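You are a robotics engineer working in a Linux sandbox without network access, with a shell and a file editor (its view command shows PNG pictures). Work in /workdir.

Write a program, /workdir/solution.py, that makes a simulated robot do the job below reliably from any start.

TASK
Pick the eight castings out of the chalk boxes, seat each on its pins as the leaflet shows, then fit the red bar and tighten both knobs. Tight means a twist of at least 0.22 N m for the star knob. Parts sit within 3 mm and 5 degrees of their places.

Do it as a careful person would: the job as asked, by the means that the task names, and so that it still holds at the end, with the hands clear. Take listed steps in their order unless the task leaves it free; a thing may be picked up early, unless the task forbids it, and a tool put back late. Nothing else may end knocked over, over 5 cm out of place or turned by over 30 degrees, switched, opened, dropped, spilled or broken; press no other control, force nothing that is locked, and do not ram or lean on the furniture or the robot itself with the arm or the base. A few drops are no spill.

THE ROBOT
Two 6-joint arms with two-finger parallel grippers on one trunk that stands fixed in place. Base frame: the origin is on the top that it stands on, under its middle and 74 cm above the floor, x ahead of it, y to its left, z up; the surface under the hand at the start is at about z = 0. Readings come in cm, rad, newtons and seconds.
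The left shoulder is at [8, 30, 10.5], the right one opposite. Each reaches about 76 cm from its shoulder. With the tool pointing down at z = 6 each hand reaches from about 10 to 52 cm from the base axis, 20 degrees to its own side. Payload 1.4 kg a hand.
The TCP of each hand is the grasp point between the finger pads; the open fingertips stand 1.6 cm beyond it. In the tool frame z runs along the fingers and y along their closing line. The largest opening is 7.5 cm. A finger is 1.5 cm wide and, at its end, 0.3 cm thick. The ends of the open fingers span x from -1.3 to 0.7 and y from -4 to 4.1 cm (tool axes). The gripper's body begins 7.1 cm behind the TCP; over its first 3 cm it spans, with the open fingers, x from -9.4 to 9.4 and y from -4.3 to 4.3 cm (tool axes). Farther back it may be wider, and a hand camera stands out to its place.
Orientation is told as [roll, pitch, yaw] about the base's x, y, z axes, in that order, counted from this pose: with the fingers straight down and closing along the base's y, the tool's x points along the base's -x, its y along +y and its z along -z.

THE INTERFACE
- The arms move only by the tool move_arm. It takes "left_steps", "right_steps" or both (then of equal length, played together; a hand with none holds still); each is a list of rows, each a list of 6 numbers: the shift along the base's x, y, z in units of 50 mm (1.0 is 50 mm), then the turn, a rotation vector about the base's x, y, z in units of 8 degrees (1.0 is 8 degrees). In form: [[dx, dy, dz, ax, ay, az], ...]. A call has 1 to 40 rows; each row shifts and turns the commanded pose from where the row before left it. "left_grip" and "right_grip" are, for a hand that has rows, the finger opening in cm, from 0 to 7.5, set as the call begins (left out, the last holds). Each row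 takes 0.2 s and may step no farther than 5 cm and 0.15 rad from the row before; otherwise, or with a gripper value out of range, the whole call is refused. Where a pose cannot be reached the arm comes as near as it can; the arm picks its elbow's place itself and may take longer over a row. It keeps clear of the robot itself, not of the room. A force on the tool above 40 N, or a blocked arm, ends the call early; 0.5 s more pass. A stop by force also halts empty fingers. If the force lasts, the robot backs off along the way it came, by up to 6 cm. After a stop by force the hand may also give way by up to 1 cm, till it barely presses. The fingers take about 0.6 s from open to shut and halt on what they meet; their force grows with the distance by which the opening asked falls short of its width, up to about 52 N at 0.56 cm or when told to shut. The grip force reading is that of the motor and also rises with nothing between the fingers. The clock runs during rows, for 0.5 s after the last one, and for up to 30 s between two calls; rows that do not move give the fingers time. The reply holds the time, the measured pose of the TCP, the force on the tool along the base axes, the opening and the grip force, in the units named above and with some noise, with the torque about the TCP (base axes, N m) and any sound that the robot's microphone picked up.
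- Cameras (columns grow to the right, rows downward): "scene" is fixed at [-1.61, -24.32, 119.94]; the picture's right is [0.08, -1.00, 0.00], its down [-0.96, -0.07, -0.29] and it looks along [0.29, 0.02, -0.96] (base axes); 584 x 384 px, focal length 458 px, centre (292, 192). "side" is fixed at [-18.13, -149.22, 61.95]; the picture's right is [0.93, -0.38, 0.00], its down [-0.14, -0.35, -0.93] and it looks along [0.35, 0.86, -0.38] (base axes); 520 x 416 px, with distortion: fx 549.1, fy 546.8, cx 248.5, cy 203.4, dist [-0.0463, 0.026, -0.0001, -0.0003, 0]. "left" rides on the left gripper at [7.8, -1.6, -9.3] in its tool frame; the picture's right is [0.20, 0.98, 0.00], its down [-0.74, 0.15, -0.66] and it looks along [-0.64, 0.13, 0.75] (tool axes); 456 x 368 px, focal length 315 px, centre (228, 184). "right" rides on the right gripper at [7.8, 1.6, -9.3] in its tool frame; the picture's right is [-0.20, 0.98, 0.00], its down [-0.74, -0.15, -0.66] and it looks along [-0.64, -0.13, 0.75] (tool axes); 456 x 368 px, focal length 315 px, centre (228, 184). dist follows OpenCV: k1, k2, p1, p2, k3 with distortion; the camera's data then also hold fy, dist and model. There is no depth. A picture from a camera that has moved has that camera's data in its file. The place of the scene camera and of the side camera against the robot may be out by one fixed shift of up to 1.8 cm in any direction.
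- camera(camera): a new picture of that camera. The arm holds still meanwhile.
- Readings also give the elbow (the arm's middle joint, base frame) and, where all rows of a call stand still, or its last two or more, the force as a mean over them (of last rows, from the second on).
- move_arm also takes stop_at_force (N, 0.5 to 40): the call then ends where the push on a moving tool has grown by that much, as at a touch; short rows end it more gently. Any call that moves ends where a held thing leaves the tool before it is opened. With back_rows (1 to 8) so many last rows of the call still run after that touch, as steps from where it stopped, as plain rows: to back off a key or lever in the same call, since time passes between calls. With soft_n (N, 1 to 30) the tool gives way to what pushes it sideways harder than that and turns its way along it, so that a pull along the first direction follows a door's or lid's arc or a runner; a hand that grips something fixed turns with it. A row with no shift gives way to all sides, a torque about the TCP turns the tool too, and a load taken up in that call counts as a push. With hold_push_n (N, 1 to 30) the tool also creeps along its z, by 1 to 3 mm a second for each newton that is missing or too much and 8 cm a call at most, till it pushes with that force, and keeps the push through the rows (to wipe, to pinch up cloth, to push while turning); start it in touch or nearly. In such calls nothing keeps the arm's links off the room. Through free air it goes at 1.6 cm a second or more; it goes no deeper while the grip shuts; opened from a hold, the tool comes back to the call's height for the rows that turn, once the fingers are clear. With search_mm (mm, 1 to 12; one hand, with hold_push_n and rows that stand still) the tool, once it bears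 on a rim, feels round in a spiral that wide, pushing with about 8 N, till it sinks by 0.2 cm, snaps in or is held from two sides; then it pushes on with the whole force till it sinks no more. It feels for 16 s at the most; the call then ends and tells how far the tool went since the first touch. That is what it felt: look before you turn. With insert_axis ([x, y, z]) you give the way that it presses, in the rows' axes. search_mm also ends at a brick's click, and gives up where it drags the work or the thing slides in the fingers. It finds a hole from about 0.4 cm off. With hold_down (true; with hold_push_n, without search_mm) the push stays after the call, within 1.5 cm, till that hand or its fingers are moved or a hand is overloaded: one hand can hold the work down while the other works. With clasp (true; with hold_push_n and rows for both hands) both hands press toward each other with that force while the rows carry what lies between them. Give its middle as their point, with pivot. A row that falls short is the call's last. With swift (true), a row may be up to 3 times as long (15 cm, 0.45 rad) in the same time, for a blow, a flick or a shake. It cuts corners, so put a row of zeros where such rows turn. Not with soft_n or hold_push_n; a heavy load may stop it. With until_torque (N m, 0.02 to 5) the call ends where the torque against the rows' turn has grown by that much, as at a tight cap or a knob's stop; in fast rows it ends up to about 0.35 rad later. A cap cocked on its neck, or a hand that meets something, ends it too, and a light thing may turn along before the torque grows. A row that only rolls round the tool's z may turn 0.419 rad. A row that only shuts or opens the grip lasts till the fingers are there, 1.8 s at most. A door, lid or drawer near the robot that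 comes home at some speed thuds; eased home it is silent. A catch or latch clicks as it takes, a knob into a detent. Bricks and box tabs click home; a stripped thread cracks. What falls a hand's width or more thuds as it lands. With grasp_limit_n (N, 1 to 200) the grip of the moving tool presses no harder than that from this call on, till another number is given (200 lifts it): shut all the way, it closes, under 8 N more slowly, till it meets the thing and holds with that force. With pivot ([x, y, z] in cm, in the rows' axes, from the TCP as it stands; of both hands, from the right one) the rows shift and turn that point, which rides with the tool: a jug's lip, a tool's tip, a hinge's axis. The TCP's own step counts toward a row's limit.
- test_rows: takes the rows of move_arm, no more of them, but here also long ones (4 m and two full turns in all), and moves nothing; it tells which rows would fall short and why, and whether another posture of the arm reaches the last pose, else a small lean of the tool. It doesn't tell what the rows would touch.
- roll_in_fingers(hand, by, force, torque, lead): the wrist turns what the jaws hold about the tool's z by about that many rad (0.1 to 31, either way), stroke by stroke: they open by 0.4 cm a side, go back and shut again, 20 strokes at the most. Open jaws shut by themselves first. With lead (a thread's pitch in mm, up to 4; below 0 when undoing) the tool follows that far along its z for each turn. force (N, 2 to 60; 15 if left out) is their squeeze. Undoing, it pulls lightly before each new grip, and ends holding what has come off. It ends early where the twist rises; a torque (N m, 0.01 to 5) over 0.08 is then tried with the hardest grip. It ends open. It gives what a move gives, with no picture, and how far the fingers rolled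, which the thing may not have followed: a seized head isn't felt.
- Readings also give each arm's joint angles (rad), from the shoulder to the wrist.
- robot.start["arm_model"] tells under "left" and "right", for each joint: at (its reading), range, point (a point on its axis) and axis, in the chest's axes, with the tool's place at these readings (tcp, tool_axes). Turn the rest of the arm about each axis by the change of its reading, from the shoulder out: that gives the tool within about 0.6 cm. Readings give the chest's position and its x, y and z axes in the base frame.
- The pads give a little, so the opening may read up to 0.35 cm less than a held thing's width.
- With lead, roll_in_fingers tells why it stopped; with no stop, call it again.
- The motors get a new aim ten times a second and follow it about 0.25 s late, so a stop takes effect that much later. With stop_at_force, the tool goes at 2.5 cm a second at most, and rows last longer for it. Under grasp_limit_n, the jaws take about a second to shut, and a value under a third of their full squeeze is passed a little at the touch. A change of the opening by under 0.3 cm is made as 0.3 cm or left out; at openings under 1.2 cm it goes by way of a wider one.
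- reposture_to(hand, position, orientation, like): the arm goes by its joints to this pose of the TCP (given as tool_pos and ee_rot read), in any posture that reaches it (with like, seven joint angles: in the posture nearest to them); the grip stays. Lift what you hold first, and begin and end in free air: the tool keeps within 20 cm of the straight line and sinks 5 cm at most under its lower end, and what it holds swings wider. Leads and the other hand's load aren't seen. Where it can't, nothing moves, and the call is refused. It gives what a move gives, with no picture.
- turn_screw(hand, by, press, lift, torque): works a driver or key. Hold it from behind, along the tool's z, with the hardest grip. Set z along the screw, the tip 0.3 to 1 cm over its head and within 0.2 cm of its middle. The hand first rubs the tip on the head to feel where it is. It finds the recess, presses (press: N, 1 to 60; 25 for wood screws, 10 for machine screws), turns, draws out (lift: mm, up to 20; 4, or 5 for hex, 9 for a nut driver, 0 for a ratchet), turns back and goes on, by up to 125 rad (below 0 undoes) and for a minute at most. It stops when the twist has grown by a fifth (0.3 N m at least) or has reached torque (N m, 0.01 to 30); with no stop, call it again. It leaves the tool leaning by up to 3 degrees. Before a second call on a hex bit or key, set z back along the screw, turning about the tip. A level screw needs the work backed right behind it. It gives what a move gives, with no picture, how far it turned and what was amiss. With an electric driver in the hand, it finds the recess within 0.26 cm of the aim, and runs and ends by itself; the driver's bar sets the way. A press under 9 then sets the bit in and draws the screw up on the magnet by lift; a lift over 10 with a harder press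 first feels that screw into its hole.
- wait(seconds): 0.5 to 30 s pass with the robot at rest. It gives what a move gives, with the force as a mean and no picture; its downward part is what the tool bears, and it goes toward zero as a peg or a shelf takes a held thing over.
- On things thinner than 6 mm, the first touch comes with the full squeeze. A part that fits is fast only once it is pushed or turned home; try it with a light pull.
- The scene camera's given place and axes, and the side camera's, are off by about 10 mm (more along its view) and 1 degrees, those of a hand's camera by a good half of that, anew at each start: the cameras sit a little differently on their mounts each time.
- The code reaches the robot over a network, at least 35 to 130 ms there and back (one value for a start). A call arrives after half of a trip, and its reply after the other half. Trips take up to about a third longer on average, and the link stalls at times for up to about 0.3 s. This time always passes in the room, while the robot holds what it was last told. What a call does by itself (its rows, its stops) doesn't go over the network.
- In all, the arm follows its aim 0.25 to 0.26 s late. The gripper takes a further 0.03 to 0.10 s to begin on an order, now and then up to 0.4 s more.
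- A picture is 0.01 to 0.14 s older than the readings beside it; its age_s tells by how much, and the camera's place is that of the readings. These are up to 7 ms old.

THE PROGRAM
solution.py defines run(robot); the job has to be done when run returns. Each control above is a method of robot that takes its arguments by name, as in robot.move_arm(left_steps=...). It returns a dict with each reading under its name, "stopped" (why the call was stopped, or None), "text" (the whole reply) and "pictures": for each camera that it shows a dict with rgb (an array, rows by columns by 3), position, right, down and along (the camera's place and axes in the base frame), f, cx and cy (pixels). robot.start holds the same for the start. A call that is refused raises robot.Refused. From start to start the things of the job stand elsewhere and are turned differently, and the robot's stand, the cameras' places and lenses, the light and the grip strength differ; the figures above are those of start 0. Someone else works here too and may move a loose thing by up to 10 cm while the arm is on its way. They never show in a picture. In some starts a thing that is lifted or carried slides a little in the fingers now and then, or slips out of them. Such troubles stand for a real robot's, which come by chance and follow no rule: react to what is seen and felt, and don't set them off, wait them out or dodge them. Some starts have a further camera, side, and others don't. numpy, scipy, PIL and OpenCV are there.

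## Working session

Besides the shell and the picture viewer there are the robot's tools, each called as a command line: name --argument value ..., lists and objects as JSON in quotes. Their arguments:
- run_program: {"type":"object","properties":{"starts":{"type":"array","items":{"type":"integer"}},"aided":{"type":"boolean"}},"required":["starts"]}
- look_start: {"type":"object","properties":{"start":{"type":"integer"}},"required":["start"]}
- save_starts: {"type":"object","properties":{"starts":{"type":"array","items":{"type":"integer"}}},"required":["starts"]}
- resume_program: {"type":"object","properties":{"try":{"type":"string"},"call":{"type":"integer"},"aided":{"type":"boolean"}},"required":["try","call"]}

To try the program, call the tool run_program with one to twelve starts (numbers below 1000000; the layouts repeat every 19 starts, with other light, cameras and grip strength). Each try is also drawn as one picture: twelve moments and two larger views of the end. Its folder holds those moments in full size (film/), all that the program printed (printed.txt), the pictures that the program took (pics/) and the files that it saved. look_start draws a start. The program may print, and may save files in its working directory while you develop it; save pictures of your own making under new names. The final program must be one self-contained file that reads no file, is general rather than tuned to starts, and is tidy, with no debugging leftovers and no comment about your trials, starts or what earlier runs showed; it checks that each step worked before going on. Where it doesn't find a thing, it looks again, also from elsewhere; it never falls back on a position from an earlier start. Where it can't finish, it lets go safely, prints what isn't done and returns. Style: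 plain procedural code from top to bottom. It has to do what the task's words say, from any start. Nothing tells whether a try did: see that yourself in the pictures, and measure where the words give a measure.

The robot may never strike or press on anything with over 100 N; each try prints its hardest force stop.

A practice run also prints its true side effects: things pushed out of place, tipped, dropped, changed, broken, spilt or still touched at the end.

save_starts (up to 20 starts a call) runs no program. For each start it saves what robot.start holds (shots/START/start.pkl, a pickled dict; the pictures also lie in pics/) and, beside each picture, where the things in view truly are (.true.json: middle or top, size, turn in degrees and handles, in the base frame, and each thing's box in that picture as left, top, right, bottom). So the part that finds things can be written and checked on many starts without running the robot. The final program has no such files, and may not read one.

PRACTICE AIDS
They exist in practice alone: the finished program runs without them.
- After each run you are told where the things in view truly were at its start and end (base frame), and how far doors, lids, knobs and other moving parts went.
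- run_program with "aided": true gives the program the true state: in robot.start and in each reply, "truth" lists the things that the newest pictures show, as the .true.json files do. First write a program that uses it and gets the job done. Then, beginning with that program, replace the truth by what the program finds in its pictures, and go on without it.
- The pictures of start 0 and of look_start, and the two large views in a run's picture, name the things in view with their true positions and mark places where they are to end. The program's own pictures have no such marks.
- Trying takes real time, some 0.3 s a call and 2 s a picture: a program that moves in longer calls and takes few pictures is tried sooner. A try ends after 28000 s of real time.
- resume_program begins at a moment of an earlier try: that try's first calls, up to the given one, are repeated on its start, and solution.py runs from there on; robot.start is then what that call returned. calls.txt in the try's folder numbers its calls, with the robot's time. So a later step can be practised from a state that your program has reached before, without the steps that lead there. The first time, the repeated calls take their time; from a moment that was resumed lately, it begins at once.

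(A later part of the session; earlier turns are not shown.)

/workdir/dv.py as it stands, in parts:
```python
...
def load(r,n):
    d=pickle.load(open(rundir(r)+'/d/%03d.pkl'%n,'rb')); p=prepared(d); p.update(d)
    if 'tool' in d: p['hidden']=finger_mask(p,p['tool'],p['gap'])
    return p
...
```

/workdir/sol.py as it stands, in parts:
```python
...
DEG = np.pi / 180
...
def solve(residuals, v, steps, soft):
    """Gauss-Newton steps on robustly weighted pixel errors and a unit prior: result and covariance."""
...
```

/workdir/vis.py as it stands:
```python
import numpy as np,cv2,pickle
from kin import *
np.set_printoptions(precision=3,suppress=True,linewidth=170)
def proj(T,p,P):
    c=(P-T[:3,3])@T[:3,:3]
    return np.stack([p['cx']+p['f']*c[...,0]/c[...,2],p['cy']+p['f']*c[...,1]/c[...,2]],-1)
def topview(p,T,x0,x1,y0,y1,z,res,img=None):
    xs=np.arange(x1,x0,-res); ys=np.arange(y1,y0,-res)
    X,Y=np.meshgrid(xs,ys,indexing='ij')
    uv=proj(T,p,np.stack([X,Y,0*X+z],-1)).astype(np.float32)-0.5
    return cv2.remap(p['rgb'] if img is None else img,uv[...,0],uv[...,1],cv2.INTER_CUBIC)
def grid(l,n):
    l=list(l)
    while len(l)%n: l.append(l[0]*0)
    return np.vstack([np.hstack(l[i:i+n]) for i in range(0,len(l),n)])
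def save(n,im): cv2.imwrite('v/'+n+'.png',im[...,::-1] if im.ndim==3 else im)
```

```bash
cd /workdir; grep -n "STOPPED\|TEXT" runs/007_start10/printed.txt | head -8 | cut -c1-260; grep -n "STOPPED\|TEXT" runs/007_start3/printed.txt | head -8 | cut -c1-260; grep -v "match " runs/007_start10/printed.txt | cut -c1-220 | sed -n 30,230p
```

```text
268: 123  262.9   TEXT right hand out of reach, approached as far as the arm can: row 1 (row 1: the arm would meet the robot's body; short by 0.6 cm and 0.035 rad)
270: 124  263.7   TEXT right hand out of reach, approached as far as the arm can: row 1 (row 1: the arm would meet the robot's body; short by 1.0 cm and 0.017 rad)
272: 125  264.9   TEXT right hand out of reach, approached as far as the arm can: row 3 (row 3: the arm would meet the robot's body; short by 0.4 cm and 0.0 rad)
279: 130  271.0   TEXT right hand out of reach, approached as far as the arm can: row 1 (row 1: the arm would meet the robot's body; short by 0.4 cm and 0.017 rad)
283: 133  274.6   TEXT right hand out of reach, approached as far as the arm can: row 6 (row 6: joint 4 at its end (1 is at the shoulder); short by 0.7 cm and 0.0 rad)
288: 135  276.6   TEXT right hand out of reach, approached as far as the arm can: row 1 (row 1: joint 4 at its end (1 is at the shoulder); short by 3.2 cm and 0.035 rad)
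304: 137  278.5   TEXT right hand out of reach, approached as far as the arm can: row 1 (row 1: joint 4 at its end (1 is at the shoulder); short by 3.1 cm and 0.14 rad)
308: 139  279.4   TEXT right hand out of reach, approached as far as the arm can: row 1 (row 1: joint 4 at its end (1 is at the shoulder); short by 3.0 cm and 0.017 rad)
580: 278  525.6   TEXT left hand out of reach, approached as far as the arm can: row 2 (row 2: the arm would meet the robot's body; short by 0.4 cm and 0.0 rad)
602: 287  544.3   TEXT left hand out of reach, approached as far as the arm can: row 3 (row 3: the arm would meet the robot's body; short by 0.6 cm and 0.0 rad)
604: 288  545.6   TEXT left hand out of reach, approached as far as the arm can: row 4 (row 4: the arm would meet the robot's body; short by 0.7 cm and 0.017 rad)
606: 289  547.2   TEXT left hand out of reach, approached as far as the arm can: row 5 (row 5: the arm would meet the robot's body; short by 0.7 cm and 0.017 rad)
636: 303  568.2   TEXT left hand out of reach, approached as far as the arm can: row 8 (row 8: the arm would meet the robot's body; short by 0.6 cm and 0.0 rad)
663: 317  589.2   TEXT left hand out of reach, approached as far as the arm can: row 1 (row 1: joint 4 at its end (1 is at the shoulder); short by 1.5 cm and 0.017 rad)
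667: 319  590.0   TEXT left hand out of reach, approached as far as the arm can: row 1 (row 1: joint 4 at its end (1 is at the shoulder); short by 2.8 cm and 0.105 rad)
669: 320  590.8   TEXT left hand out of reach, approached as far as the arm can: row 1 (row 1: joint 4 at its end (1 is at the shoulder); short by 3.3 cm and 0.105 rad)
  25   73.3 jig n 1420 0.88 [ 0.67  0.15 -0.04] [-0.02  0.27 -0.04]
  25   73.3 jig n 1363 0.88 [ 0.14  0.59 -0.19] [0.03 0.05 0.06]
  25   73.3 jig n 1365 0.97 [ 0.21 -0.    0.04] [-0.11  0.14  0.03]
  25   73.3 jig n 1441 0.92 [-0.35  0.01 -0.15] [ 0.05 -0.13 -0.13]
  25   73.3 calibrated True [ 32.16 -25.24  -0.     1.02] [-0.14 -0.78  1.26 -1.93 -0.25  1.58  0.17  0.01  0.01 -0.55 -0.08] [-0.    0.    0.01 -0.9   0.19  0.08]
  25   73.3 survey {'red bar': '<50.00 -36.00 0.00 yaw -90.0 tilt 0.0>', 'far hub carrier': '<28.78 10.91 0.00 yaw -20.6 tilt 0.0>', 'drop link': '<16.43 2.14 0.00 yaw -96.6 tilt 0.0>', 'near hub carrier': '<16.86 -68.04
  25   73.3 CHECKPOINT load_casting far steering arm
  25   73.3 find  far steering arm
  25   73.3   plan far steering arm <47.43 -68.82 0.00 yaw 108.0 tilt 0.0> None 
  26   83.9   drive r 16 err [-0.09 -0.07  0.21] dq [-0.08 -0.93  1.28 -0.9  -0.16 -0.08] F [-5.5, 4.8, -3.2] gap 7.49
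  27   83.9   look #10 <42.21 -64.21 10.62 yaw -43.3 tilt 20.5>
  27   83.9   recognise   far steering arm [ 47.43 -68.82   1.5 ] 12
  27   83.9   => True
  27   83.9 => True
  28   83.9 scene #11
  28   83.9 plan far steering arm <46.97 -68.66 0.03 yaw 107.6 tilt 0.0> {side=right grip=16 spot=<16.00 -54.00 0.00 yaw 15.0 tilt 0.0> turn=0.00} lean 24 cost 1.0
  28   83.9 pick  right far steering arm 16
  29   88.9   drive r 5 err [0.12 0.15 0.05] dq [ 0.13  0.35 -0.81  0.71  0.22 -0.14] F [0.6, -1.1, 2.0] gap 7.49
  30   88.9   look #12 <44.67 -65.56 6.06 yaw -44.3 tilt 23.7>
  31   90.7   drive r 3 err [-0.03  0.09 -0.03] dq [ 0.05 -0.26  0.54 -0.27 -0.07 -0.28] F [0.3, -1.1, 1.5] gap 7.49
  32   90.7   look #13 <45.17 -65.93 3.94 yaw -44.6 tilt 24.0>
  33   91.8   fingers 3.7 gap 3.71 force 0.0
  34   93.5   drive r 3 err [ 0.15 -0.06  0.35] dq [ 0.11 -0.28 -0.17 -0.1  -0.15  0.  ] F [-4.8, 3.6, -0.7] gap 3.71
  35   94.9   drive r 1 err [-0.35  0.16 -0.43] dq [-0.15  0.01  0.78  0.08  0.1   0.11] F [-1.6, 1.8, -0.1] gap 3.71
  36   96.3   drive r 1 err [ 0.1   0.07 -0.03] dq [ 0.08  0.3  -0.5   0.33  0.19  0.17] F [-4.3, 3.5, -1.3] gap 3.71
  37   97.2   fingers 0.0 gap 1.52 force 54.1
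  38   99.4   drive r 5 err [-0.1   0.21 -1.29] dq [ 0.09  1.07  0.73 -0.41 -0.01 -0.11] F [4.8, -3.8, 0.8] gap 1.52
  38   99.4 => <-1.01 -0.51 2.66 yaw -151.7 tilt 23.9>
  38   99.4 set_down  right far steering arm <-1.01 -0.51 2.66 yaw -151.7 tilt 23.9> <16.00 -54.00 0.00 yaw 15.0 tilt 0.0>
  39  105.6   drive r 25 err [ 0.36 -0.04  0.39] dq [ 0.37 -0.21 -0.73  0.5   0.3  -0.38] F [2.4, -2.9, -0.9] gap 1.52
  40  105.6   look #14 <19.10 -52.00 5.93 yaw -136.8 tilt 23.7>
  41  107.8   drive r 5 err [ 0.13 -0.   -0.2 ] dq [ 0.23  0.79 -0.31  0.11 -0.01 -0.38] F [0.5, 0.9, 1.2] gap 1.52
  42  109.6   drive r 3 err [-0.02  0.12  0.09] dq [ 0.13  0.09 -0.34  0.74 -0.05 -0.15] F [1.9, 0.9, 6.1] gap 1.52
  43  112.2   fingers 3.5 gap 3.55 force 0.1
  44  114.5   drive r 6 err [ 0.02 -0.14  0.38] dq [-0.1  -0.98  0.06 -0.25 -0.08  0.12] F [-0.6, -1.2, -1.6] gap 3.55
  44  114.5 find  far steering arm
  44  114.5   plan far steering arm <15.97 -53.87 0.00 yaw 15.0 tilt 0.0> {side=right grip=4 spot=None turn=0.00} lean 8 cost 0.2
  45  115.7   fingers 7.5 gap 7.49 force 0.0
  46  122.3   drive r 27 err [-0.03 -0.09 -0.12] dq [-0.15  0.36 -0.08 -0.12  0.01 -0.06] F [0.3, 2.9, -2.5] gap 7.49
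  47  122.3   look #15 <14.46 -55.28 9.50 yaw 42.8 tilt 0.2>
  47  122.3   recognise   far steering arm [ 15.97 -53.87   1.5 ] 12
  47  122.3   => True
  47  122.3 => True
  47  122.3 plan far steering arm <15.85 -53.82 0.03 yaw 15.1 tilt 0.0> {side=right grip=4 spot=None turn=0.00} lean 8 cost 0.2
  47  122.3 pick  right far steering arm 4
  48  125.8   drive r 4 err [-0.03 -0.12 -0.14] dq [-0.02  0.25  0.11 -0.38 -0.26  0.05] F [-0.5, -0.2, 1.4] gap 7.49
  49  125.8   look #16 <16.63 -53.83 5.93 yaw 43.2 tilt 7.7>
  50  127.7   drive r 3 err [-0.06  0.01  0.04] dq [-0.06 -0.22  0.13 -0.05 -0.07 -0.04] F [-1.1, -0.1, 0.8] gap 7.49
  51  127.7   look #17 <16.93 -53.52 4.10 yaw 43.2 tilt 7.9>
  52  128.8   fingers 3.7 gap 3.71 force 0.1
  53  130.5   drive r 3 err [0.13 0.1  0.08] dq [ 0.28 -0.11 -0.09  0.16  0.15 -0.36] F [0.1, -0.7, 2.5] gap 3.71
  54  131.9   drive r 1 err [-0.04 -0.09 -0.15] dq [-0.14  0.29  0.08 -0.27 -0.08  0.53] F [0.2, -0.2, 2.0] gap 3.71
  55  133.2   drive r 1 err [ 0.11 -0.03  0.24] dq [ 0.26 -0.2  -0.38  0.4  -0.12 -0.14] F [0.0, -0.4, -2.5] gap 3.71
  56  134.2   fingers 0.0 gap 1.56 force 54.3
  57  136.2   drive r 4 err [-0.07  0.04 -0.02] dq [-0.1  -0.21  0.25 -0.12 -0.01  0.08] F [0.8, 0.3, -2.6] gap 1.56
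  57  136.2 => <1.60 0.51 2.05 yaw 28.1 tilt 7.8>
  57  136.2 seat  right far steering arm <1.60 0.51 2.05 yaw 28.1 tilt 7.8> 0.00
  58  143.2   drive r 29 err [ 0.12 -0.22  0.  ] dq [-0.51  0.17 -0.24  0.22  0.37  0.51] F [-3.9, -2.0, -1.4] gap 1.56
  58  143.2   line_up  right far steering arm <1.60 0.51 2.05 yaw 28.1 tilt 7.8> <5.39 10.35 0.50 yaw 0.0 tilt 0.0> 3.55 0.13 5
  59  143.2     look #18 <39.07 -14.97 8.36 yaw 27.9 tilt 7.7>
  59  143.2     jig n 313 0.95 [ 0.08 -0.11  0.04] [ 0.08  0.04 -0.05]
  60  145.0     drive r 3 err [ 0.14 -0.08  0.06] dq [-0.34  0.27 -0.52  0.33  0.22 -0.23] F [0.9, 0.3, 1.2] gap 1.56
  61  146.4     drive r 1 err [ 0.01  0.03 -0.05] dq [-0.06  0.13 -0.08  0.02  0.07 -0.51] F [3.8, 1.4, 0.4] gap 1.56
  62  146.4     look #19 <39.16 -14.64 7.10 yaw 27.9 tilt 8.1>
  62  146.4     jig n 328 0.94 [-0.09 -0.16 -0.  ] [0.04 0.02 0.01]
  62  146.4   => (<1.77 0.58 1.86 yaw 28.6 tilt 8.6> [[-0.02  0.13 -0.01] [-0.01  0.06 -0.09]])
  63  148.4   drive r 4 err [-0.01 -0.21  0.05] dq [-0.18 -0.37  0.43 -0.2  -0.25 -0.08] F [0.1, 0.5, 1.5] gap 1.56
  64  150.2   drive r 3 err [-0.22  0.04  0.26] dq [ 0.23 -0.66  0.34  0.17 -0.09 -0.2 ] F [0.8, -1.5, 1.9] gap 1.56
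  65  152.2   drive r 4 err [-0.14 -0.16  0.18] dq [-0.13 -0.74  0.67 -0.19 -0.02 -0.07] F [-0.2, -0.6, 1.2] gap 1.56
  66  153.1   fingers 2.7 gap 2.65 force 0.0
  67  155.5   drive r 6 err [-0.1  -0.1  -0.32] dq [-0.04  0.11  0.58 -0.35 -0.06  0.04] F [0.2, -0.7, -2.1] gap 2.65
  67  155.5 => True
  67  155.5 seated  right far steering arm
  68  156.6   fingers 7.5 gap 7.49 force 0.1
  69  156.6   look #20 <38.39 -15.20 7.68 yaw 27.6 tilt 8.1>
  69  156.6   jig n 425 0.95 [ 0.22 -0.58 -0.26] [ 0.03 -0.11 -0.03]
  69  156.6 => True
  69  156.6 CHECKPOINT load_casting far hub carrier
  69  156.6 find  far hub carrier
  69  156.6   plan far hub carrier <28.78 10.91 0.00 yaw -20.6 tilt 0.0> {side=right grip=43 spot=None turn=0.00} lean 0 cost 0.1
  70  161.5   drive r 17 err [-0.17  0.09  0.74] dq [ 0.15 -1.17  0.48 -0.37  0.22  0.02] F [-3.5, -5.0, -2.2] gap 7.49
  71  161.5   look #21 <28.14 11.33 10.59 yaw -45.3 tilt 10.4>
  71  161.5   recognise   far hub carrier [28.78 10.91  1.5 ] 12
  71  161.5   => True
  71  161.5 => True
  71  161.5 plan far hub carrier <28.77 10.80 -0.01 yaw -20.6 tilt 0.0> {side=right grip=43 spot=None turn=0.00} lean 0 cost 0.1
  71  161.5 pick  right far hub carrier 43
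  72  164.8   drive r 4 err [0.15 0.32 0.71] dq [ 0.05 -0.39 -0.86  0.03  0.07 -0.09] F [-2.9, -3.9, -1.6] gap 7.49
  73  164.8   look #22 <29.27 11.74 6.78 yaw -45.7 tilt 1.3>
  74  166.9   drive r 4 err [ 0.   -0.18  0.11] dq [-0.12 -0.23  0.16  0.27 -0.03  0.03] F [1.1, 0.8, 2.0] gap 7.49
  75  166.9   look #23 <29.27 11.29 4.15 yaw -46.0 tilt 0.2>
  76  167.9   fingers 6.2 gap 6.2 force 0.0
  77  169.7   drive r 3 err [-0.2   0.06  0.06] dq [ 0.19  0.11 -0.32  0.46  0.14 -0.17] F [0.3, 0.1, 2.1] gap 6.2
  78  171.1   drive r 1 err [ 0.16 -0.11 -0.12] dq [-0.23 -0.16  0.56 -0.52 -0.01 -0.05] F [3.9, 4.5, 1.3] gap 6.2
  79  172.4   drive r 1 err [-0.13 -0.05 -0.19] dq [ 0.19  0.01  0.35 -0.13 -0.28 -0.06] F [-2.7, -3.4, -0.7] gap 6.2
  80  173.9   fingers 0.0 gap 4.1 force 54.2
  81  175.8   drive r 4 err [-0.04 -0.16 -0.7 ] dq [-0.08  0.55  0.59 -0.3   0.01 -0.03] F [-1.7, -3.7, -2.1] gap 4.1
  81  175.8 => <-0.26 -0.78 1.77 yaw -24.9 tilt 0.4>
  81  175.8 seat  right far hub carrier <-0.26 -0.78 1.77 yaw -24.9 tilt 0.4> 0.00
  82  181.0   drive r 20 err [ 0.05 -0.17 -0.35] dq [ 0.14  0.32  0.29 -0.42 -0.87  0.  ] F [4.7, 0.9, -0.4] gap 4.1
  82  181.0   line_up  right far hub carrier <-0.26 -0.78 1.77 yaw -24.9 tilt 0.4> <5.79 3.41 0.50 yaw 0.0 tilt 0.0> 3.55 0.13 5
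  83  181.0     look #24 <38.06 -21.25 7.49 yaw -25.1 tilt 1.1>
  83  181.0     jig n 1126 0.94 [-0.17 -0.25 -0.12] [ 0.04 -0.08  0.04]
  84  182.7     drive r 2 err [ 0.1   0.03 -0.02] dq [ 0.12  0.06 -0.08 -0.17 -0.2   0.04] F [4.1, 1.2, -0.4] gap 4.1
  85  182.7     look #25 <38.37 -21.26 6.73 yaw -25.6 tilt 0.9>
  85  182.7     jig n 1092 0.95 [-0.  -0.2 -0.1] [ 0.01 -0.02  0.  ]
  86  184.2     drive r 1 err [-0.03 -0.04 -0.13] dq [-0.05  0.27 -0.03  0.08  0.    0.08] F [4.3, 1.4, 0.3] gap 4.1
  87  185.5     drive r 1 err [-0.03 -0.04 -0.12] dq [-0.05  0.26 -0.05  0.1   0.    0.08] F [3.7, 0.8, -1.2] gap 4.1
  88  186.9     drive r 1 err [-0.01 -0.03 -0.1 ] dq [-0.02  0.2  -0.02  0.02 -0.03  0.16] F [4.7, 1.0, -1.2] gap 4.1
  89  186.9     look #26 <38.20 -21.28 6.64 yaw -25.6 tilt 0.7>
  89  186.9     jig n 1112 0.95 [-0.02 -0.19 -0.07] [-0.   -0.    0.02]
  89  186.9   => (<0.03 -0.78 1.67 yaw -25.3 tilt 0.8> [[-0.04 -0.08 -0.11] [-0.04 -0.08 -0.12]])
  90  188.9   drive r 4 err [-0.01  0.12  0.31] dq [ 0.16 -0.3  -0.31  0.39  0.1   0.05] F [0.0, -0.3, 2.0] gap 4.1
  91  190.9   drive r 4 err [0.02 0.04 0.29] dq [-0.05 -0.01 -0.63  0.73  0.26  0.21] F [-0.5, 0.7, 0.9] gap 4.1
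  92  192.9   drive r 4 err [-0.03 -0.09  0.27] dq [-0.1  -0.22 -0.32  0.59 -0.06  0.08] F [-0.7, 1.0, 1.2] gap 4.1
  93  193.8   fingers 5.2 gap 5.19 force 0.1
  94  196.2   drive r 6 err [-0.04 -0.03  0.36] dq [-0.07 -0.6  -0.03  0.2   0.1   0.12] F [0.6, -0.3, -1.9] gap 5.19
  94  196.2 => True
  94  196.2 seated  right far hub carrier
  95  197.1   fingers 7.5 gap 7.49 force 0.0
  96  197.1   look #27 <38.09 -21.37 8.25 yaw -25.6 tilt 1.0>
  96  197.1   jig n 979 0.95 [-0.33  0.17 -0.15] [-0.11 -0.15  0.07]
  96  197.1 => True
  96  197.1 CHECKPOINT load_casting drop link
  96  197.1 find  drop link
  96  197.1   plan drop link <16.43 2.14 0.00 yaw -96.6 tilt 0.0> None 
  97  201.2   drive r 13 err [-0.33  0.17 -0.06] dq [-0.03 -0.16  0.17  0.58 -0.76 -0.35] F [0.0, -2.5, 0.5] gap 7.49
  98  209.5   drive l 21 err [-0.06 -0.13 -0.04] dq [-0.18  0.47 -0.42  0.22 -0.03  0.06] F [-0.5, 0.2, 1.8] gap 7.49
  99  209.5   look #28 <15.78 3.93 9.62 yaw -69.7 tilt 0.2>
  99  209.5   recognise   drop link [16.43  2.14  1.5 ] 12
  99  209.5   => True
  99  209.5 => True
 100  209.5 scene #29
 100  209.5 plan drop link <16.30 2.19 -0.02 yaw -98.5 tilt 0.0> {side=right grip=14 spot=<10.00 -15.00 0.00 yaw 165.0 tilt 0.0> turn=0.00} lean 8 cost 0.0
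 100  209.5 pick  right drop link 14
 101  217.1   drive l 21 err [-0.27 -0.04  0.16] dq [ 0.28 -0.41  0.05  0.2   0.1  -0.79] F [0.5, -0.3, -2.5] gap 7.49
 103  227.2   drive r 23 err [-0.03  0.2   0.19] dq [-0.14  0.01 -0.47  0.14  0.56 -0.05] F [-0.3, 0.0, 2.4] gap 7.49
 104  227.2   look #30 <16.08 1.51 6.26 yaw 81.4 tilt 8.4>
 105  229.1   drive r 3 err [0.11 0.07 0.19] dq [-0.19 -0.11 -0.32  0.21  0.07 -0.09] F [-0.2, 0.2, 2.1] gap 7.49
 106  229.1   look #31 <16.42 1.51 4.43 yaw 82.3 tilt 8.3>
 107  230.1   fingers 3.6 gap 3.67 force 0.1
 108  231.9   drive r 3 err [-0.1   0.05  0.05] dq [ 0.17 -0.43  0.45 -0.49  0.08  0.12] F [-0.5, 0.5, 2.3] gap 3.67
 109  232.8   fingers 0.0 gap 1.52 force 54.1
 110  235.0   drive r 5 err [ 0.07  0.06 -0.09] dq [-0.02  0.43 -0.34  0.15 -0.1   0.03] F [-1.0, 0.3, -3.6] gap 1.52
 110  235.0 => <-0.08 0.00 2.10 yaw -179.7 tilt 8.5>
 110  235.0 set_down  right drop link <-0.08 0.00 2.10 yaw -179.7 tilt 8.5> <10.00 -15.00 0.00 yaw 165.0 tilt 0.0>
 111  240.8   drive r 23 err [ 0.04 -0.1   0.22] dq [-0.31 -0.57 -0.21  0.52  0.05  0.34] F [0.3, 2.2, 0.8] gap 1.52
 112  240.8   look #32 <9.13 -14.88 5.76 yaw -14.7 tilt 8.4>
 113  243.0   drive r 5 err [-0.01 -0.16 -0.15] dq [-0.15  0.68 -0.01  0.17 -0.02  0.09] F [-1.9, -0.4, 0.5] gap 1.52
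 114  244.7   drive r 3 err [-0.05  0.04 -0.07] dq [ 0.12  0.83 -0.29  0.06  0.1  -0.04] F [-0.7, 1.3, 1.9] gap 1.52
 115  245.7   fingers 3.5 gap 3.55 force 0.0
 116  248.0   drive r 6 err [0.   0.13 0.4 ] dq [ 0.13 -1.06 -0.34  0.29  0.02 -0.  ] F [1.9, 0.8, -2.2] gap 3.55
 116  248.0 find  drop link
 116  248.0   plan drop link <9.94 -14.98 0.00 yaw 165.1 tilt 0.0> {side=right grip=4 spot=None turn=0.00} lean 8 cost 0.0
 117  249.2   fingers 7.5 gap 7.49 force 0.0
 119  259.0   drive r 26 err [-0.09 -0.03  0.02] dq [ 0.16 -0.34  0.11 -0.01  0.16 -0.13] F [0.7, 2.4, 1.3] gap 7.49
 120  259.0   look #33 <11.61 -15.45 9.65 yaw 165.1 tilt 0.3>
 120  259.0   recognise   drop link [  9.94 -14.98   1.5 ] 12
 120  259.0   => True
 120  259.0 => True
 120  259.0 plan drop link <10.08 -15.15 0.06 yaw 165.6 tilt 0.0> {side=right grip=4 spot=None turn=0.00} lean 8 cost 0.0
 120  259.0 pick  right drop link 4
 121  262.1   drive r 4 err [-0.06  0.02  0.04] dq [ 0.21 -0.25  0.05 -0.07  0.01 -0.35] F [-1.4, 1.4, 0.2] gap 7.49
 122  262.1   look #34 <10.40 -15.23 6.16 yaw 165.5 tilt 8.1>
 123  262.9   TEXT right hand out of reach, approached as far as the arm can: row 1 (row 1: the arm would meet the robot's body; short by 0.6 cm and 0.035 rad)
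 123  262.9   drive r 3 err [ 0.13 -0.15  2.02] dq [-0.55 -1.6  -3.8   5.29 -0.    0.83] F [-0.5, 1.9, 0.8] gap 7.49
 124  263.7   TEXT right hand out of reach, approached as far as the arm can: row 1 (row 1: the arm would meet the robot's body; short by 1.0 cm and 0.017 rad)
 124  263.7   drive r 3 err [ 0.15 -0.17  2.03] dq [-0.64 -1.65 -3.8   5.34 -0.    0.91] F [-0.6, 0.9, 0.6] gap 7.49
 125  264.9   TEXT right hand out of reach, approached as far as the arm can: row 3 (row 3: the arm would meet the robot's body; short by 0.4 cm and 0.0 rad)
 125  264.9   drive r 3 err [ 0.25 -0.05  2.58] dq [-0.93 -1.8  -4.98  6.4   0.02  1.  ] F [0.0, 0.6, -0.8] gap 7.49
 126  264.9   look #35 <10.55 -15.19 6.74 yaw 165.2 tilt 8.1>
 127  266.1   fingers 3.6 gap 3.71 force 0.0
 128  268.5   drive r 6 err [ 0.18 -0.84  2.65] dq [-1.26 -3.56 -4.29  8.55  0.14  1.55] F [2.1, 0.5, 1.0] gap 3.71
 129  270.2   drive r 3 err [ 0.17 -1.02  2.24] dq [-0.94 -2.96 -3.62  7.98 -0.22  1.25] F [0.5, -1.0, 2.0] gap 3.71
 130  271.0   TEXT right hand out of reach, approached as far as the arm can: row 1 (row 1: the arm would meet the robot's body; short by 0.4 cm and 0.017 rad)
 130  271.0   drive r 3 err [ 0.13 -1.56  2.64] dq [-1.28 -2.9  -4.53 10.32 -0.08  1.33] F [-0.5, -0.6, -2.8] gap 3.71
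 131  271.9   fingers 0.0 gap 0.0 force 42.1
 132  272.9   fingers 3.6 gap 3.71 force 0.0
 133  274.6   TEXT right hand out of reach, approached as far as the arm can: row 6 (row 6: joint 4 at its end (1 is at the shoulder); short by 0.7 cm and 0.0 rad)
 133  274.6   drive r 4 err [ 0.3  -0.12  4.16] dq [-1.42 -1.09 -8.97  9.2   0.12  1.95] F [-0.8, -1.4, -2.4] gap 3.71
 133  274.6 find  drop link
 133  274.6   plan drop link <10.19 -15.17 0.07 yaw 165.2 tilt 0.0> {side=right grip=4 spot=None turn=0.00} lean 8 cost 0.0
 134  275.8   fingers 7.5 gap 7.49 force 0.2
 135  276.6   TEXT right hand out of reach, approached as far as the arm can: row 1 (row 1: joint 4 at its end (1 is at the shoulder); short by 3.2 cm and 0.035 rad)
 135  276.6   drive r 5 err [-1.08 -1.25  2.48] dq [-5.47 -1.38 -5.9   9.28  7.77  6.19] F [-1.3, -0.8, -2.4] gap 7.49
 136  276.6   look #36 <10.89 -16.86 12.17 yaw 165.8 tilt 8.1>
 136  276.6   recognise   drop link [ 10.19 -15.17   1.57] 12
 136  276.6   => True
 136  276.6 => True
 136  276.6 plan drop link <10.15 -15.22 0.03 yaw 165.1 tilt 0.0> {side=right grip=4 spot=None turn=0.00} lean 8 cost 0.0
 136  276.6 pick  right drop link 4
 137  278.5   TEXT right hand out of reach, approached as far as the arm can: row 1 (row 1: joint 4 at its end (1 is at the shoulder); short by 3.1 cm and 0.14 rad)
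 137  278.5   drive r 6 err [ 0.33 -1.52  6.11] dq [ -2.1   -1.37 -13.12  17.16  -0.21   2.97] F [-2.1, -2.2, -2.8] gap 7.49
 138  278.5   look #37 <10.91 -16.83 12.20 yaw 165.8 tilt 8.1>
 139  279.4   TEXT right hand out of reach, approached as far as the arm can: row 1 (row 1: joint 4 at its end (1 is at the shoulder); short by 3.0 cm and 0.017 rad)
 139  279.4   drive r 11 err [ 0.6  -1.54  8.08] dq [ -3.1   -2.13 -17.24  22.34  -0.19   3.95] F [0.1, -1.9, -2.7] gap 7.49
 140  280.2   TEXT right hand out of reach, approached as far as the arm can: row 1 (row 1: joint 4 at its end (1 is at the shoulder); short by 4.4 cm and 0.017 rad)
 140  280.2   drive r 9 err [ 0.61 -1.43  8.22] dq [ -3.15  -2.07 -17.61  22.44  -0.1    4.1 ] F [-1.4, -1.0, -3.4] gap 7.49
 141  280.9   TEXT right hand out of reach, approached as far as the arm can: row 1 (row 1: joint 4 at its end (1 is at the shoulder); short by 4.4 cm and 0.017 rad)
 141  280.9   drive r 9 err [ 0.64 -1.43  8.23] dq [ -3.28  -2.04 -17.65  22.46  -0.1    4.11] F [-0.6, -1.1, -3.3] gap 7.49
 142  280.9   look #38 <10.91 -16.68 12.34 yaw 165.8 tilt 8.1>
```

View /workdir/runs/007_start3/film.png

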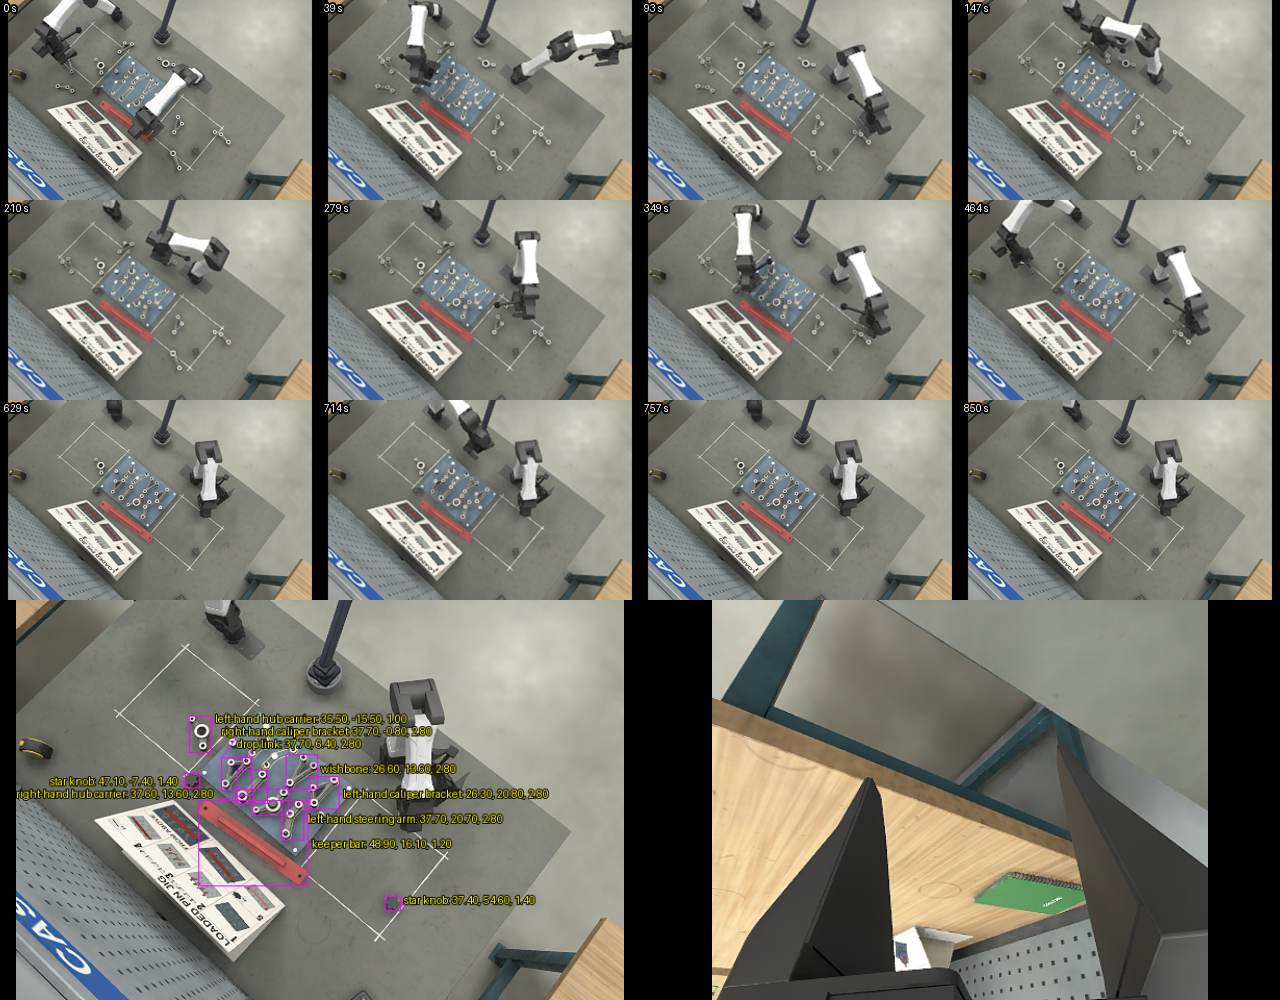

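```bash
cd /workdir
cat > t_fr.py <<'E'
from sol import *
import pickle,glob,re,sys
np.set_printoptions(precision=2,suppress=True,linewidth=200)
import matplotlib; matplotlib.use('Agg'); import matplotlib.pyplot as plt
rows=[]
for d in sys.argv[1:]:
    mv=pickle.load(open(d+'/d/moves.pkl','rb'))
    txt=open(d+'/printed.txt').read().split('\n'); n=0
    for l in txt:
        if 'TEXT' in l or 'STOPPED' in l: break
        n+=' drive ' in l
    for s,q0,path,q,cmd,t in mv[:n]:
        if t: continue
        p=np.vstack([q0,path]); way=np.sign(p[-1]-p[max(0,len(p)-3)]); big=abs(p[-1]-p[max(0,len(p)-3)])
        rows.append((d,s,q,cmd-q,way,big,len(path),q-q0))
fig,ax=plt.subplots(2,6,figsize=(20,9))
Q=np.array([r[2] for r in rows]);E=np.degrees([r[3] for r in rows]);W=np.array([r[4] for r in rows]);B=np.array([r[5] for r in rows]);N=np.array([r[6] for r in rows])
key=np.array([hash(r[0]+r[1])%97 for r in rows])
g={1:np.sin(Q[:,1])+np.sin(Q[:,1]+Q[:,2]),2:np.sin(Q[:,1]+Q[:,2]),3:np.sin(Q[:,1]+Q[:,2]+Q[:,3])}
for j in range(6):
    m=B[:,j]>.1*DEG
    ax[0,j].scatter(g.get(j,Q[:,j])[m],E[m,j],c=key[m],s=np.where(N[m]>8,30,8),cmap='tab10'); ax[0,j].grid()
    ax[1,j].scatter(np.degrees(B[:,j]*W[:,j]).clip(-4,4),E[:,j],c=key,s=np.where(N>8,30,8),cmap='tab10'); ax[1,j].grid()
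plt.tight_layout(); plt.savefig('v/a.png',dpi=80)
E
python t_fr.py runs/007_start10 runs/007_start3 runs/007_start7; grep -v "match " runs/007_start7/printed.txt | cut -c1-400 | sed -n 20,40p
```

```text
  16   43.0 jig n 1204 0.93 [ 0.12  0.17 -0.21] [-0.1   0.11 -0.08]
  16   43.0 jig n 1398 0.89 [-0.03  0.47  0.18] [ 0.07 -0.23 -0.02]
  16   43.0 calibrated True [31.96  5.57  0.02  1.02] [-0.06  0.7   0.69 -1.45  1.96  0.94  1.14  0.01  0.42 -0.15  0.06] [-0.   -0.   -0.   -0.23  0.41 -0.07]
  17   47.9 fingers 7.5 gap 7.51 force 0.1
  18   52.9 drive r 19 err [ 0.14 -0.35  0.22] dq [-0.13  0.09 -0.54 -0.44  0.14  0.14] F [2.7, -3.3, 2.4] gap 7.51
  19   59.9 drive l 28 err [-0.9   0.13 -0.06] dq [-0.11 -0.6   1.18  0.63 -1.6   0.01] F [2.3, -0.4, -0.3] gap 7.51
  20   59.9 look #7 <27.55 9.12 14.34 yaw -43.4 tilt 2.1>
  21   63.8 drive l 13 err [ 0.   -0.03  0.04] dq [-0.34 -0.23  0.22 -0.29  0.48  0.34] F [3.1, -2.1, 1.5] gap 7.51
  22   63.8 look #8 <30.02 17.99 14.46 yaw -113.3 tilt 0.4>
  23   69.6 drive l 22 err [ 0.13  0.24 -0.1 ] dq [ 0.24  0.2  -0.09  0.37  0.25 -0.14] F [-3.4, 4.9, -2.0] gap 7.51
  24   69.6 look #9 <29.14 -3.61 13.20 yaw 11.8 tilt 10.0>
  25   73.7 drive l 14 err [ 0.19 -0.2  -0.14] dq [-0.14  0.75 -0.58  0.    0.04  0.33] F [2.7, -2.2, 2.1] gap 7.51
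  26   73.7 look #10 <32.51 16.86 14.26 yaw -43.1 tilt 0.2>
  27   76.6 drive l 8 err [ 0.11 -0.01 -0.03] dq [ 0.07  0.27 -0.25  0.09  0.08 -0.39] F [3.5, -3.4, 1.0] gap 7.51
  28   76.6 look #11 <23.03 2.45 13.31 yaw -43.5 tilt 10.0>
  28   76.6 jig n 1820 0.95 [2.31 4.91 1.36] [-0.69  1.45 -0.12]
  28   76.6 jig n 1636 0.91 [-0.54  0.4   0.11] [ 0.43 -0.13  0.05]
  28   76.6 jig n 1327 0.91 [ 0.44  0.01 -0.06] [-0.27 -0.1   0.06]
  28   76.6 jig n 1405 0.93 [-0.24  0.14 -0.01] [-0.1   0.14 -0.05]
  28   76.6 jig n 1164 0.91 [-0.46 -0.07 -0.04] [ 0.05 -0.13  0.03]
  28   76.6 calibrated True [33.39  4.68 -0.02  1.04] [-1.7  -0.28  0.33 -4.67  1.82 -1.78 -0.11 -0.04  0.16 -0.48  0.36] [-0.   -0.    0.   -0.2   0.26 -0.67]Traceback (most recent call last):
  File "/workdir/t_fr.py", line 4, in <module>
    import matplotlib; matplotlib.use('Agg'); import matplotlib.pyplot as plt
    ^^^^^^^^^^^^^^^^^
ModuleNotFoundError: No module named 'matplotlib'
```

```bash
cd /workdir && cat >> vis.py <<'E'

def scatter(x,y,c=None,title='',W=330,H=330,lim=None,s=None):
    import numpy as np,cv2
    im=np.full((H,W,3),255,np.uint8); x=np.asarray(x,float);y=np.asarray(y,float)
    x0,x1,y0,y1=lim or (x.min(),x.max()+1e-6,y.min(),y.max()+1e-6)
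    P=lambda a,b:(int(35+(a-x0)/(x1-x0)*(W-45)),int(H-20-(b-y0)/(y1-y0)*(H-40)))
    for lo,hi,ax in((x0,x1,0),(y0,y1,1)):
        st=min([m*10.**e for e in range(-4,4) for m in(1,2,5) if m*10.**e>(hi-lo)/8])
        for t in np.arange(np.ceil(lo/st)*st,hi,st):
            a,b=(P(t,y0),P(t,y1)) if ax==0 else (P(x0,t),P(x1,t))
            cv2.line(im,a,b,(215,215,215) if abs(t)>1e-9 else (120,120,120)); cv2.putText(im,'%g'%round(t,4),(a[0]-10,H-5) if ax==0 else (0,a[1]+4),0,.33,(0,0,0))
    col=[(220,0,0),(0,150,0),(0,0,230),(220,140,0),(160,0,160),(0,170,170),(90,90,90),(255,100,180)]
    for i in range(len(x)): cv2.circle(im,P(x[i],y[i]),2 if s is None else int(s[i]),col[0 if c is None else int(c[i])%8],-1,cv2.LINE_AA)
    cv2.putText(im,title,(40,14),0,.45,(0,0,0)); return im
E
cat > t_fr.py <<'E'
from sol import *
import pickle,glob,re,sys
from vis import save,grid,scatter
np.set_printoptions(precision=2,suppress=True,linewidth=200)
rows=[]
for d in sys.argv[1:]:
    mv=pickle.load(open(d+'/d/moves.pkl','rb'))
    txt=open(d+'/printed.txt').read().split('\n'); n=0
    for l in txt:
        if 'TEXT' in l or 'STOPPED' in l: break
        n+=' drive ' in l
    for s,q0,path,q,cmd,t in mv[:n]:
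        if t: continue
        p=np.vstack([q0,path]); way=np.sign(p[-1]-p[max(0,len(p)-3)]); big=abs(p[-1]-p[max(0,len(p)-3)])
        rows.append((d,s,q,cmd-q,way,big,len(path),q-q0))
Q=np.array([r[2] for r in rows]);E=np.degrees([r[3] for r in rows]);W=np.array([r[4] for r in rows]);B=np.array([r[5] for r in rows]);N=np.array([r[6] for r in rows])
ks=sorted({r[0]+r[1] for r in rows}); key=np.array([ks.index(r[0]+r[1]) for r in rows]); print(ks,len(rows))
g={1:np.sin(Q[:,1])+np.sin(Q[:,1]+Q[:,2]),2:np.sin(Q[:,1]+Q[:,2]),3:np.sin(Q[:,1]+Q[:,2]+Q[:,3])}
a=[];b=[]
for j in range(6):
    m=B[:,j]>.1*DEG
    a.append(scatter(g.get(j,Q[:,j])[m],E[m,j],key[m],'j%d vs load'%j,s=np.where(N[m]>8,3,2)))
    b.append(scatter(np.degrees(B[:,j]*W[:,j]).clip(-4,4),E[:,j],key,'j%d vs last motion'%j,s=np.where(N>8,3,2)))
save('a',grid(a[:3]+b[:3]+a[3:]+b[3:],3))
E
python t_fr.py runs/007_start10 runs/007_start3 runs/007_start7
```

```text
['runs/007_start10left', 'runs/007_start10right', 'runs/007_start3left', 'runs/007_start3right', 'runs/007_start7left', 'runs/007_start7right'] 214
```

View /workdir/v/a.png

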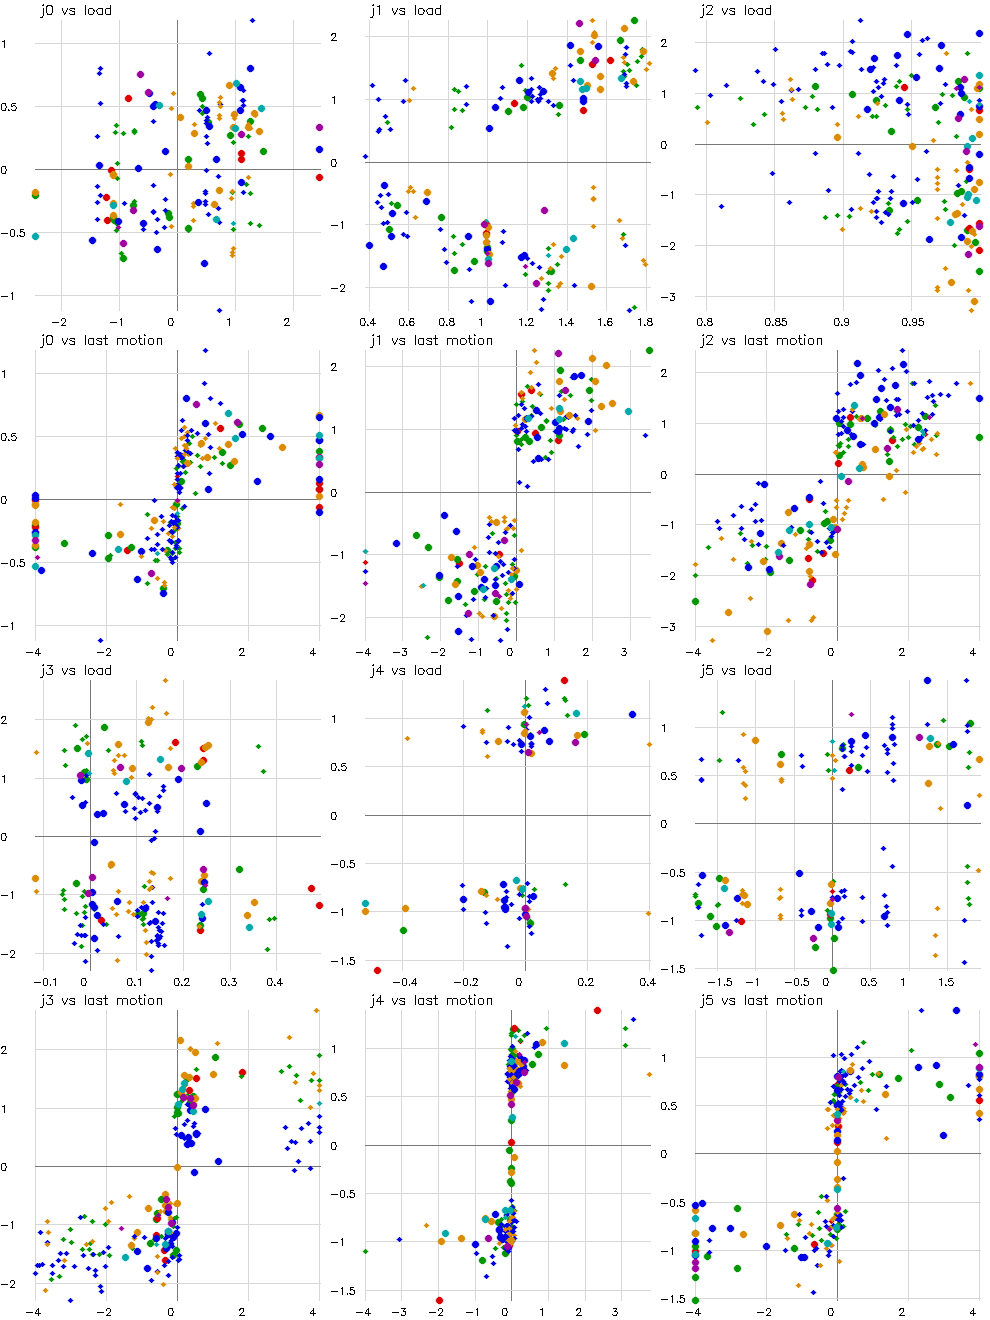

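```bash
cd /workdir && cat >> t_fr.py <<'E'
L=np.sin(Q[:,1])+np.sin(Q[:,1]+Q[:,2])
for j in range(6):
    m=(B[:,j]>.15*DEG)
    for name,cols in(('const',[W[:,j]]),('load',[W[:,j],W[:,j]*(L-1.2),L-1.2]),('load+speed',[W[:,j],W[:,j]*(L-1.2),L-1.2,W[:,j]*np.minimum(np.degrees(B[:,j]),4),W[:,j]*(N>8)])):
        A=np.c_[np.array(cols).T,np.eye(len(ks))[key],np.eye(len(ks))[key]*W[:,j:j+1]][m]
        reg=np.diag([1e-6]*len(cols)+[.3]*len(ks)+[2]*len(ks))
        x=np.linalg.solve(A.T@A+reg,A.T@E[m,j]); print(j,name,m.sum(),'rms %.2f'%np.std(A@x-E[m,j]),x[:len(cols)],'bias',x[len(cols):-len(ks)],'tr',x[-len(ks):])
E
python t_fr.py runs/007_start10 runs/007_start3 runs/007_start7
```

```text
['runs/007_start10left', 'runs/007_start10right', 'runs/007_start3left', 'runs/007_start3right', 'runs/007_start7left', 'runs/007_start7right'] 214
0 const 149 rms 0.20 [0.38] bias [-0.02 -0.04  0.05  0.05  0.02  0.04] tr [-0.14 -0.01  0.03 -0.02  0.08  0.06]
0 load 149 rms 0.20 [ 0.38 -0.12  0.03] bias [-0.04 -0.03  0.05  0.06  0.01  0.05] tr [-0.13 -0.02 -0.   -0.01  0.08  0.08]
0 load+speed 149 rms 0.19 [ 0.45 -0.13  0.03 -0.05  0.06] bias [-0.03 -0.03  0.05  0.05 -0.01  0.05] tr [-0.1  -0.05 -0.03 -0.03  0.1   0.1 ]
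1 const 178 rms 0.44 [1.33] bias [ 0.02 -0.09 -0.13  0.22  0.2  -0.03] tr [-0.17  0.06 -0.11  0.03  0.24 -0.05]
1 load 178 rms 0.34 [ 1.33  0.79 -0.13] bias [-0.14 -0.22 -0.25  0.11  0.08 -0.14] tr [-0.15  0.08  0.06 -0.05  0.19 -0.13]
1 load+speed 178 rms 0.33 [ 1.25  0.82 -0.15  0.07 -0.01] bias [-0.1  -0.22 -0.26  0.1   0.08 -0.12] tr [-0.16  0.08  0.08 -0.04  0.19 -0.16]
2 const 191 rms 0.51 [1.16] bias [-0.29 -0.3   0.2  -0.82 -0.52 -0.2 ] tr [-0.   -0.01  0.02  0.02  0.12 -0.15]
2 load 191 rms 0.50 [ 1.13  0.07 -0.19] bias [-0.27 -0.28  0.17 -0.77 -0.49 -0.16] tr [-0.01 -0.    0.05  0.01  0.12 -0.16]
2 load+speed 191 rms 0.49 [ 0.92  0.17 -0.15  0.13  0.03] bias [-0.3  -0.27  0.19 -0.74 -0.48 -0.17] tr [ 0.03 -0.02  0.06 -0.03  0.12 -0.15]
3 const 184 rms 0.33 [1.22] bias [ 0.08  0.1  -0.5   0.24  0.15 -0.09] tr [ 0.12  0.13 -0.18  0.12 -0.2   0.01]
3 load 184 rms 0.33 [1.22 0.11 0.12] bias [ 0.08  0.11 -0.48  0.21  0.15 -0.12] tr [ 0.13  0.14 -0.16  0.1  -0.2  -0.01]
3 load+speed 184 rms 0.32 [ 1.25  0.13  0.09  0.03 -0.15] bias [ 0.08  0.12 -0.47  0.22  0.17 -0.14] tr [ 0.19  0.09 -0.21  0.05 -0.14  0.02]
4 const 81 rms 0.15 [0.97] bias [-0.02  0.03 -0.04 -0.05 -0.07  0.14] tr [ 0.19  0.05 -0.04 -0.11 -0.04 -0.04]
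4 load 81 rms 0.14 [ 0.97  0.05 -0.12] bias [-0.01  0.04 -0.07 -0.03 -0.06  0.16] tr [ 0.19  0.04 -0.02 -0.12 -0.04 -0.05]
4 load+speed 81 rms 0.13 [ 0.93  0.06 -0.1   0.06 -0.02] bias [-0.02  0.03 -0.06 -0.03 -0.05  0.14] tr [ 0.18  0.03 -0.01 -0.12 -0.03 -0.05]
5 const 138 rms 0.36 [0.78] bias [-0.14 -0.14 -0.04  0.01 -0.02 -0.05] tr [-0.03 -0.02  0.02 -0.17  0.17  0.03]
5 load 138 rms 0.35 [ 0.78 -0.2  -0.04] bias [-0.11 -0.15 -0.05 -0.    0.   -0.08] tr [-0.   -0.05 -0.03 -0.15  0.18  0.06]
5 load+speed 138 rms 0.34 [ 0.66 -0.21 -0.05  0.03  0.1 ] bias [-0.14 -0.14 -0.04 -0.01 -0.   -0.02] tr [-0.03 -0.05  0.01 -0.11  0.14  0.04]
```

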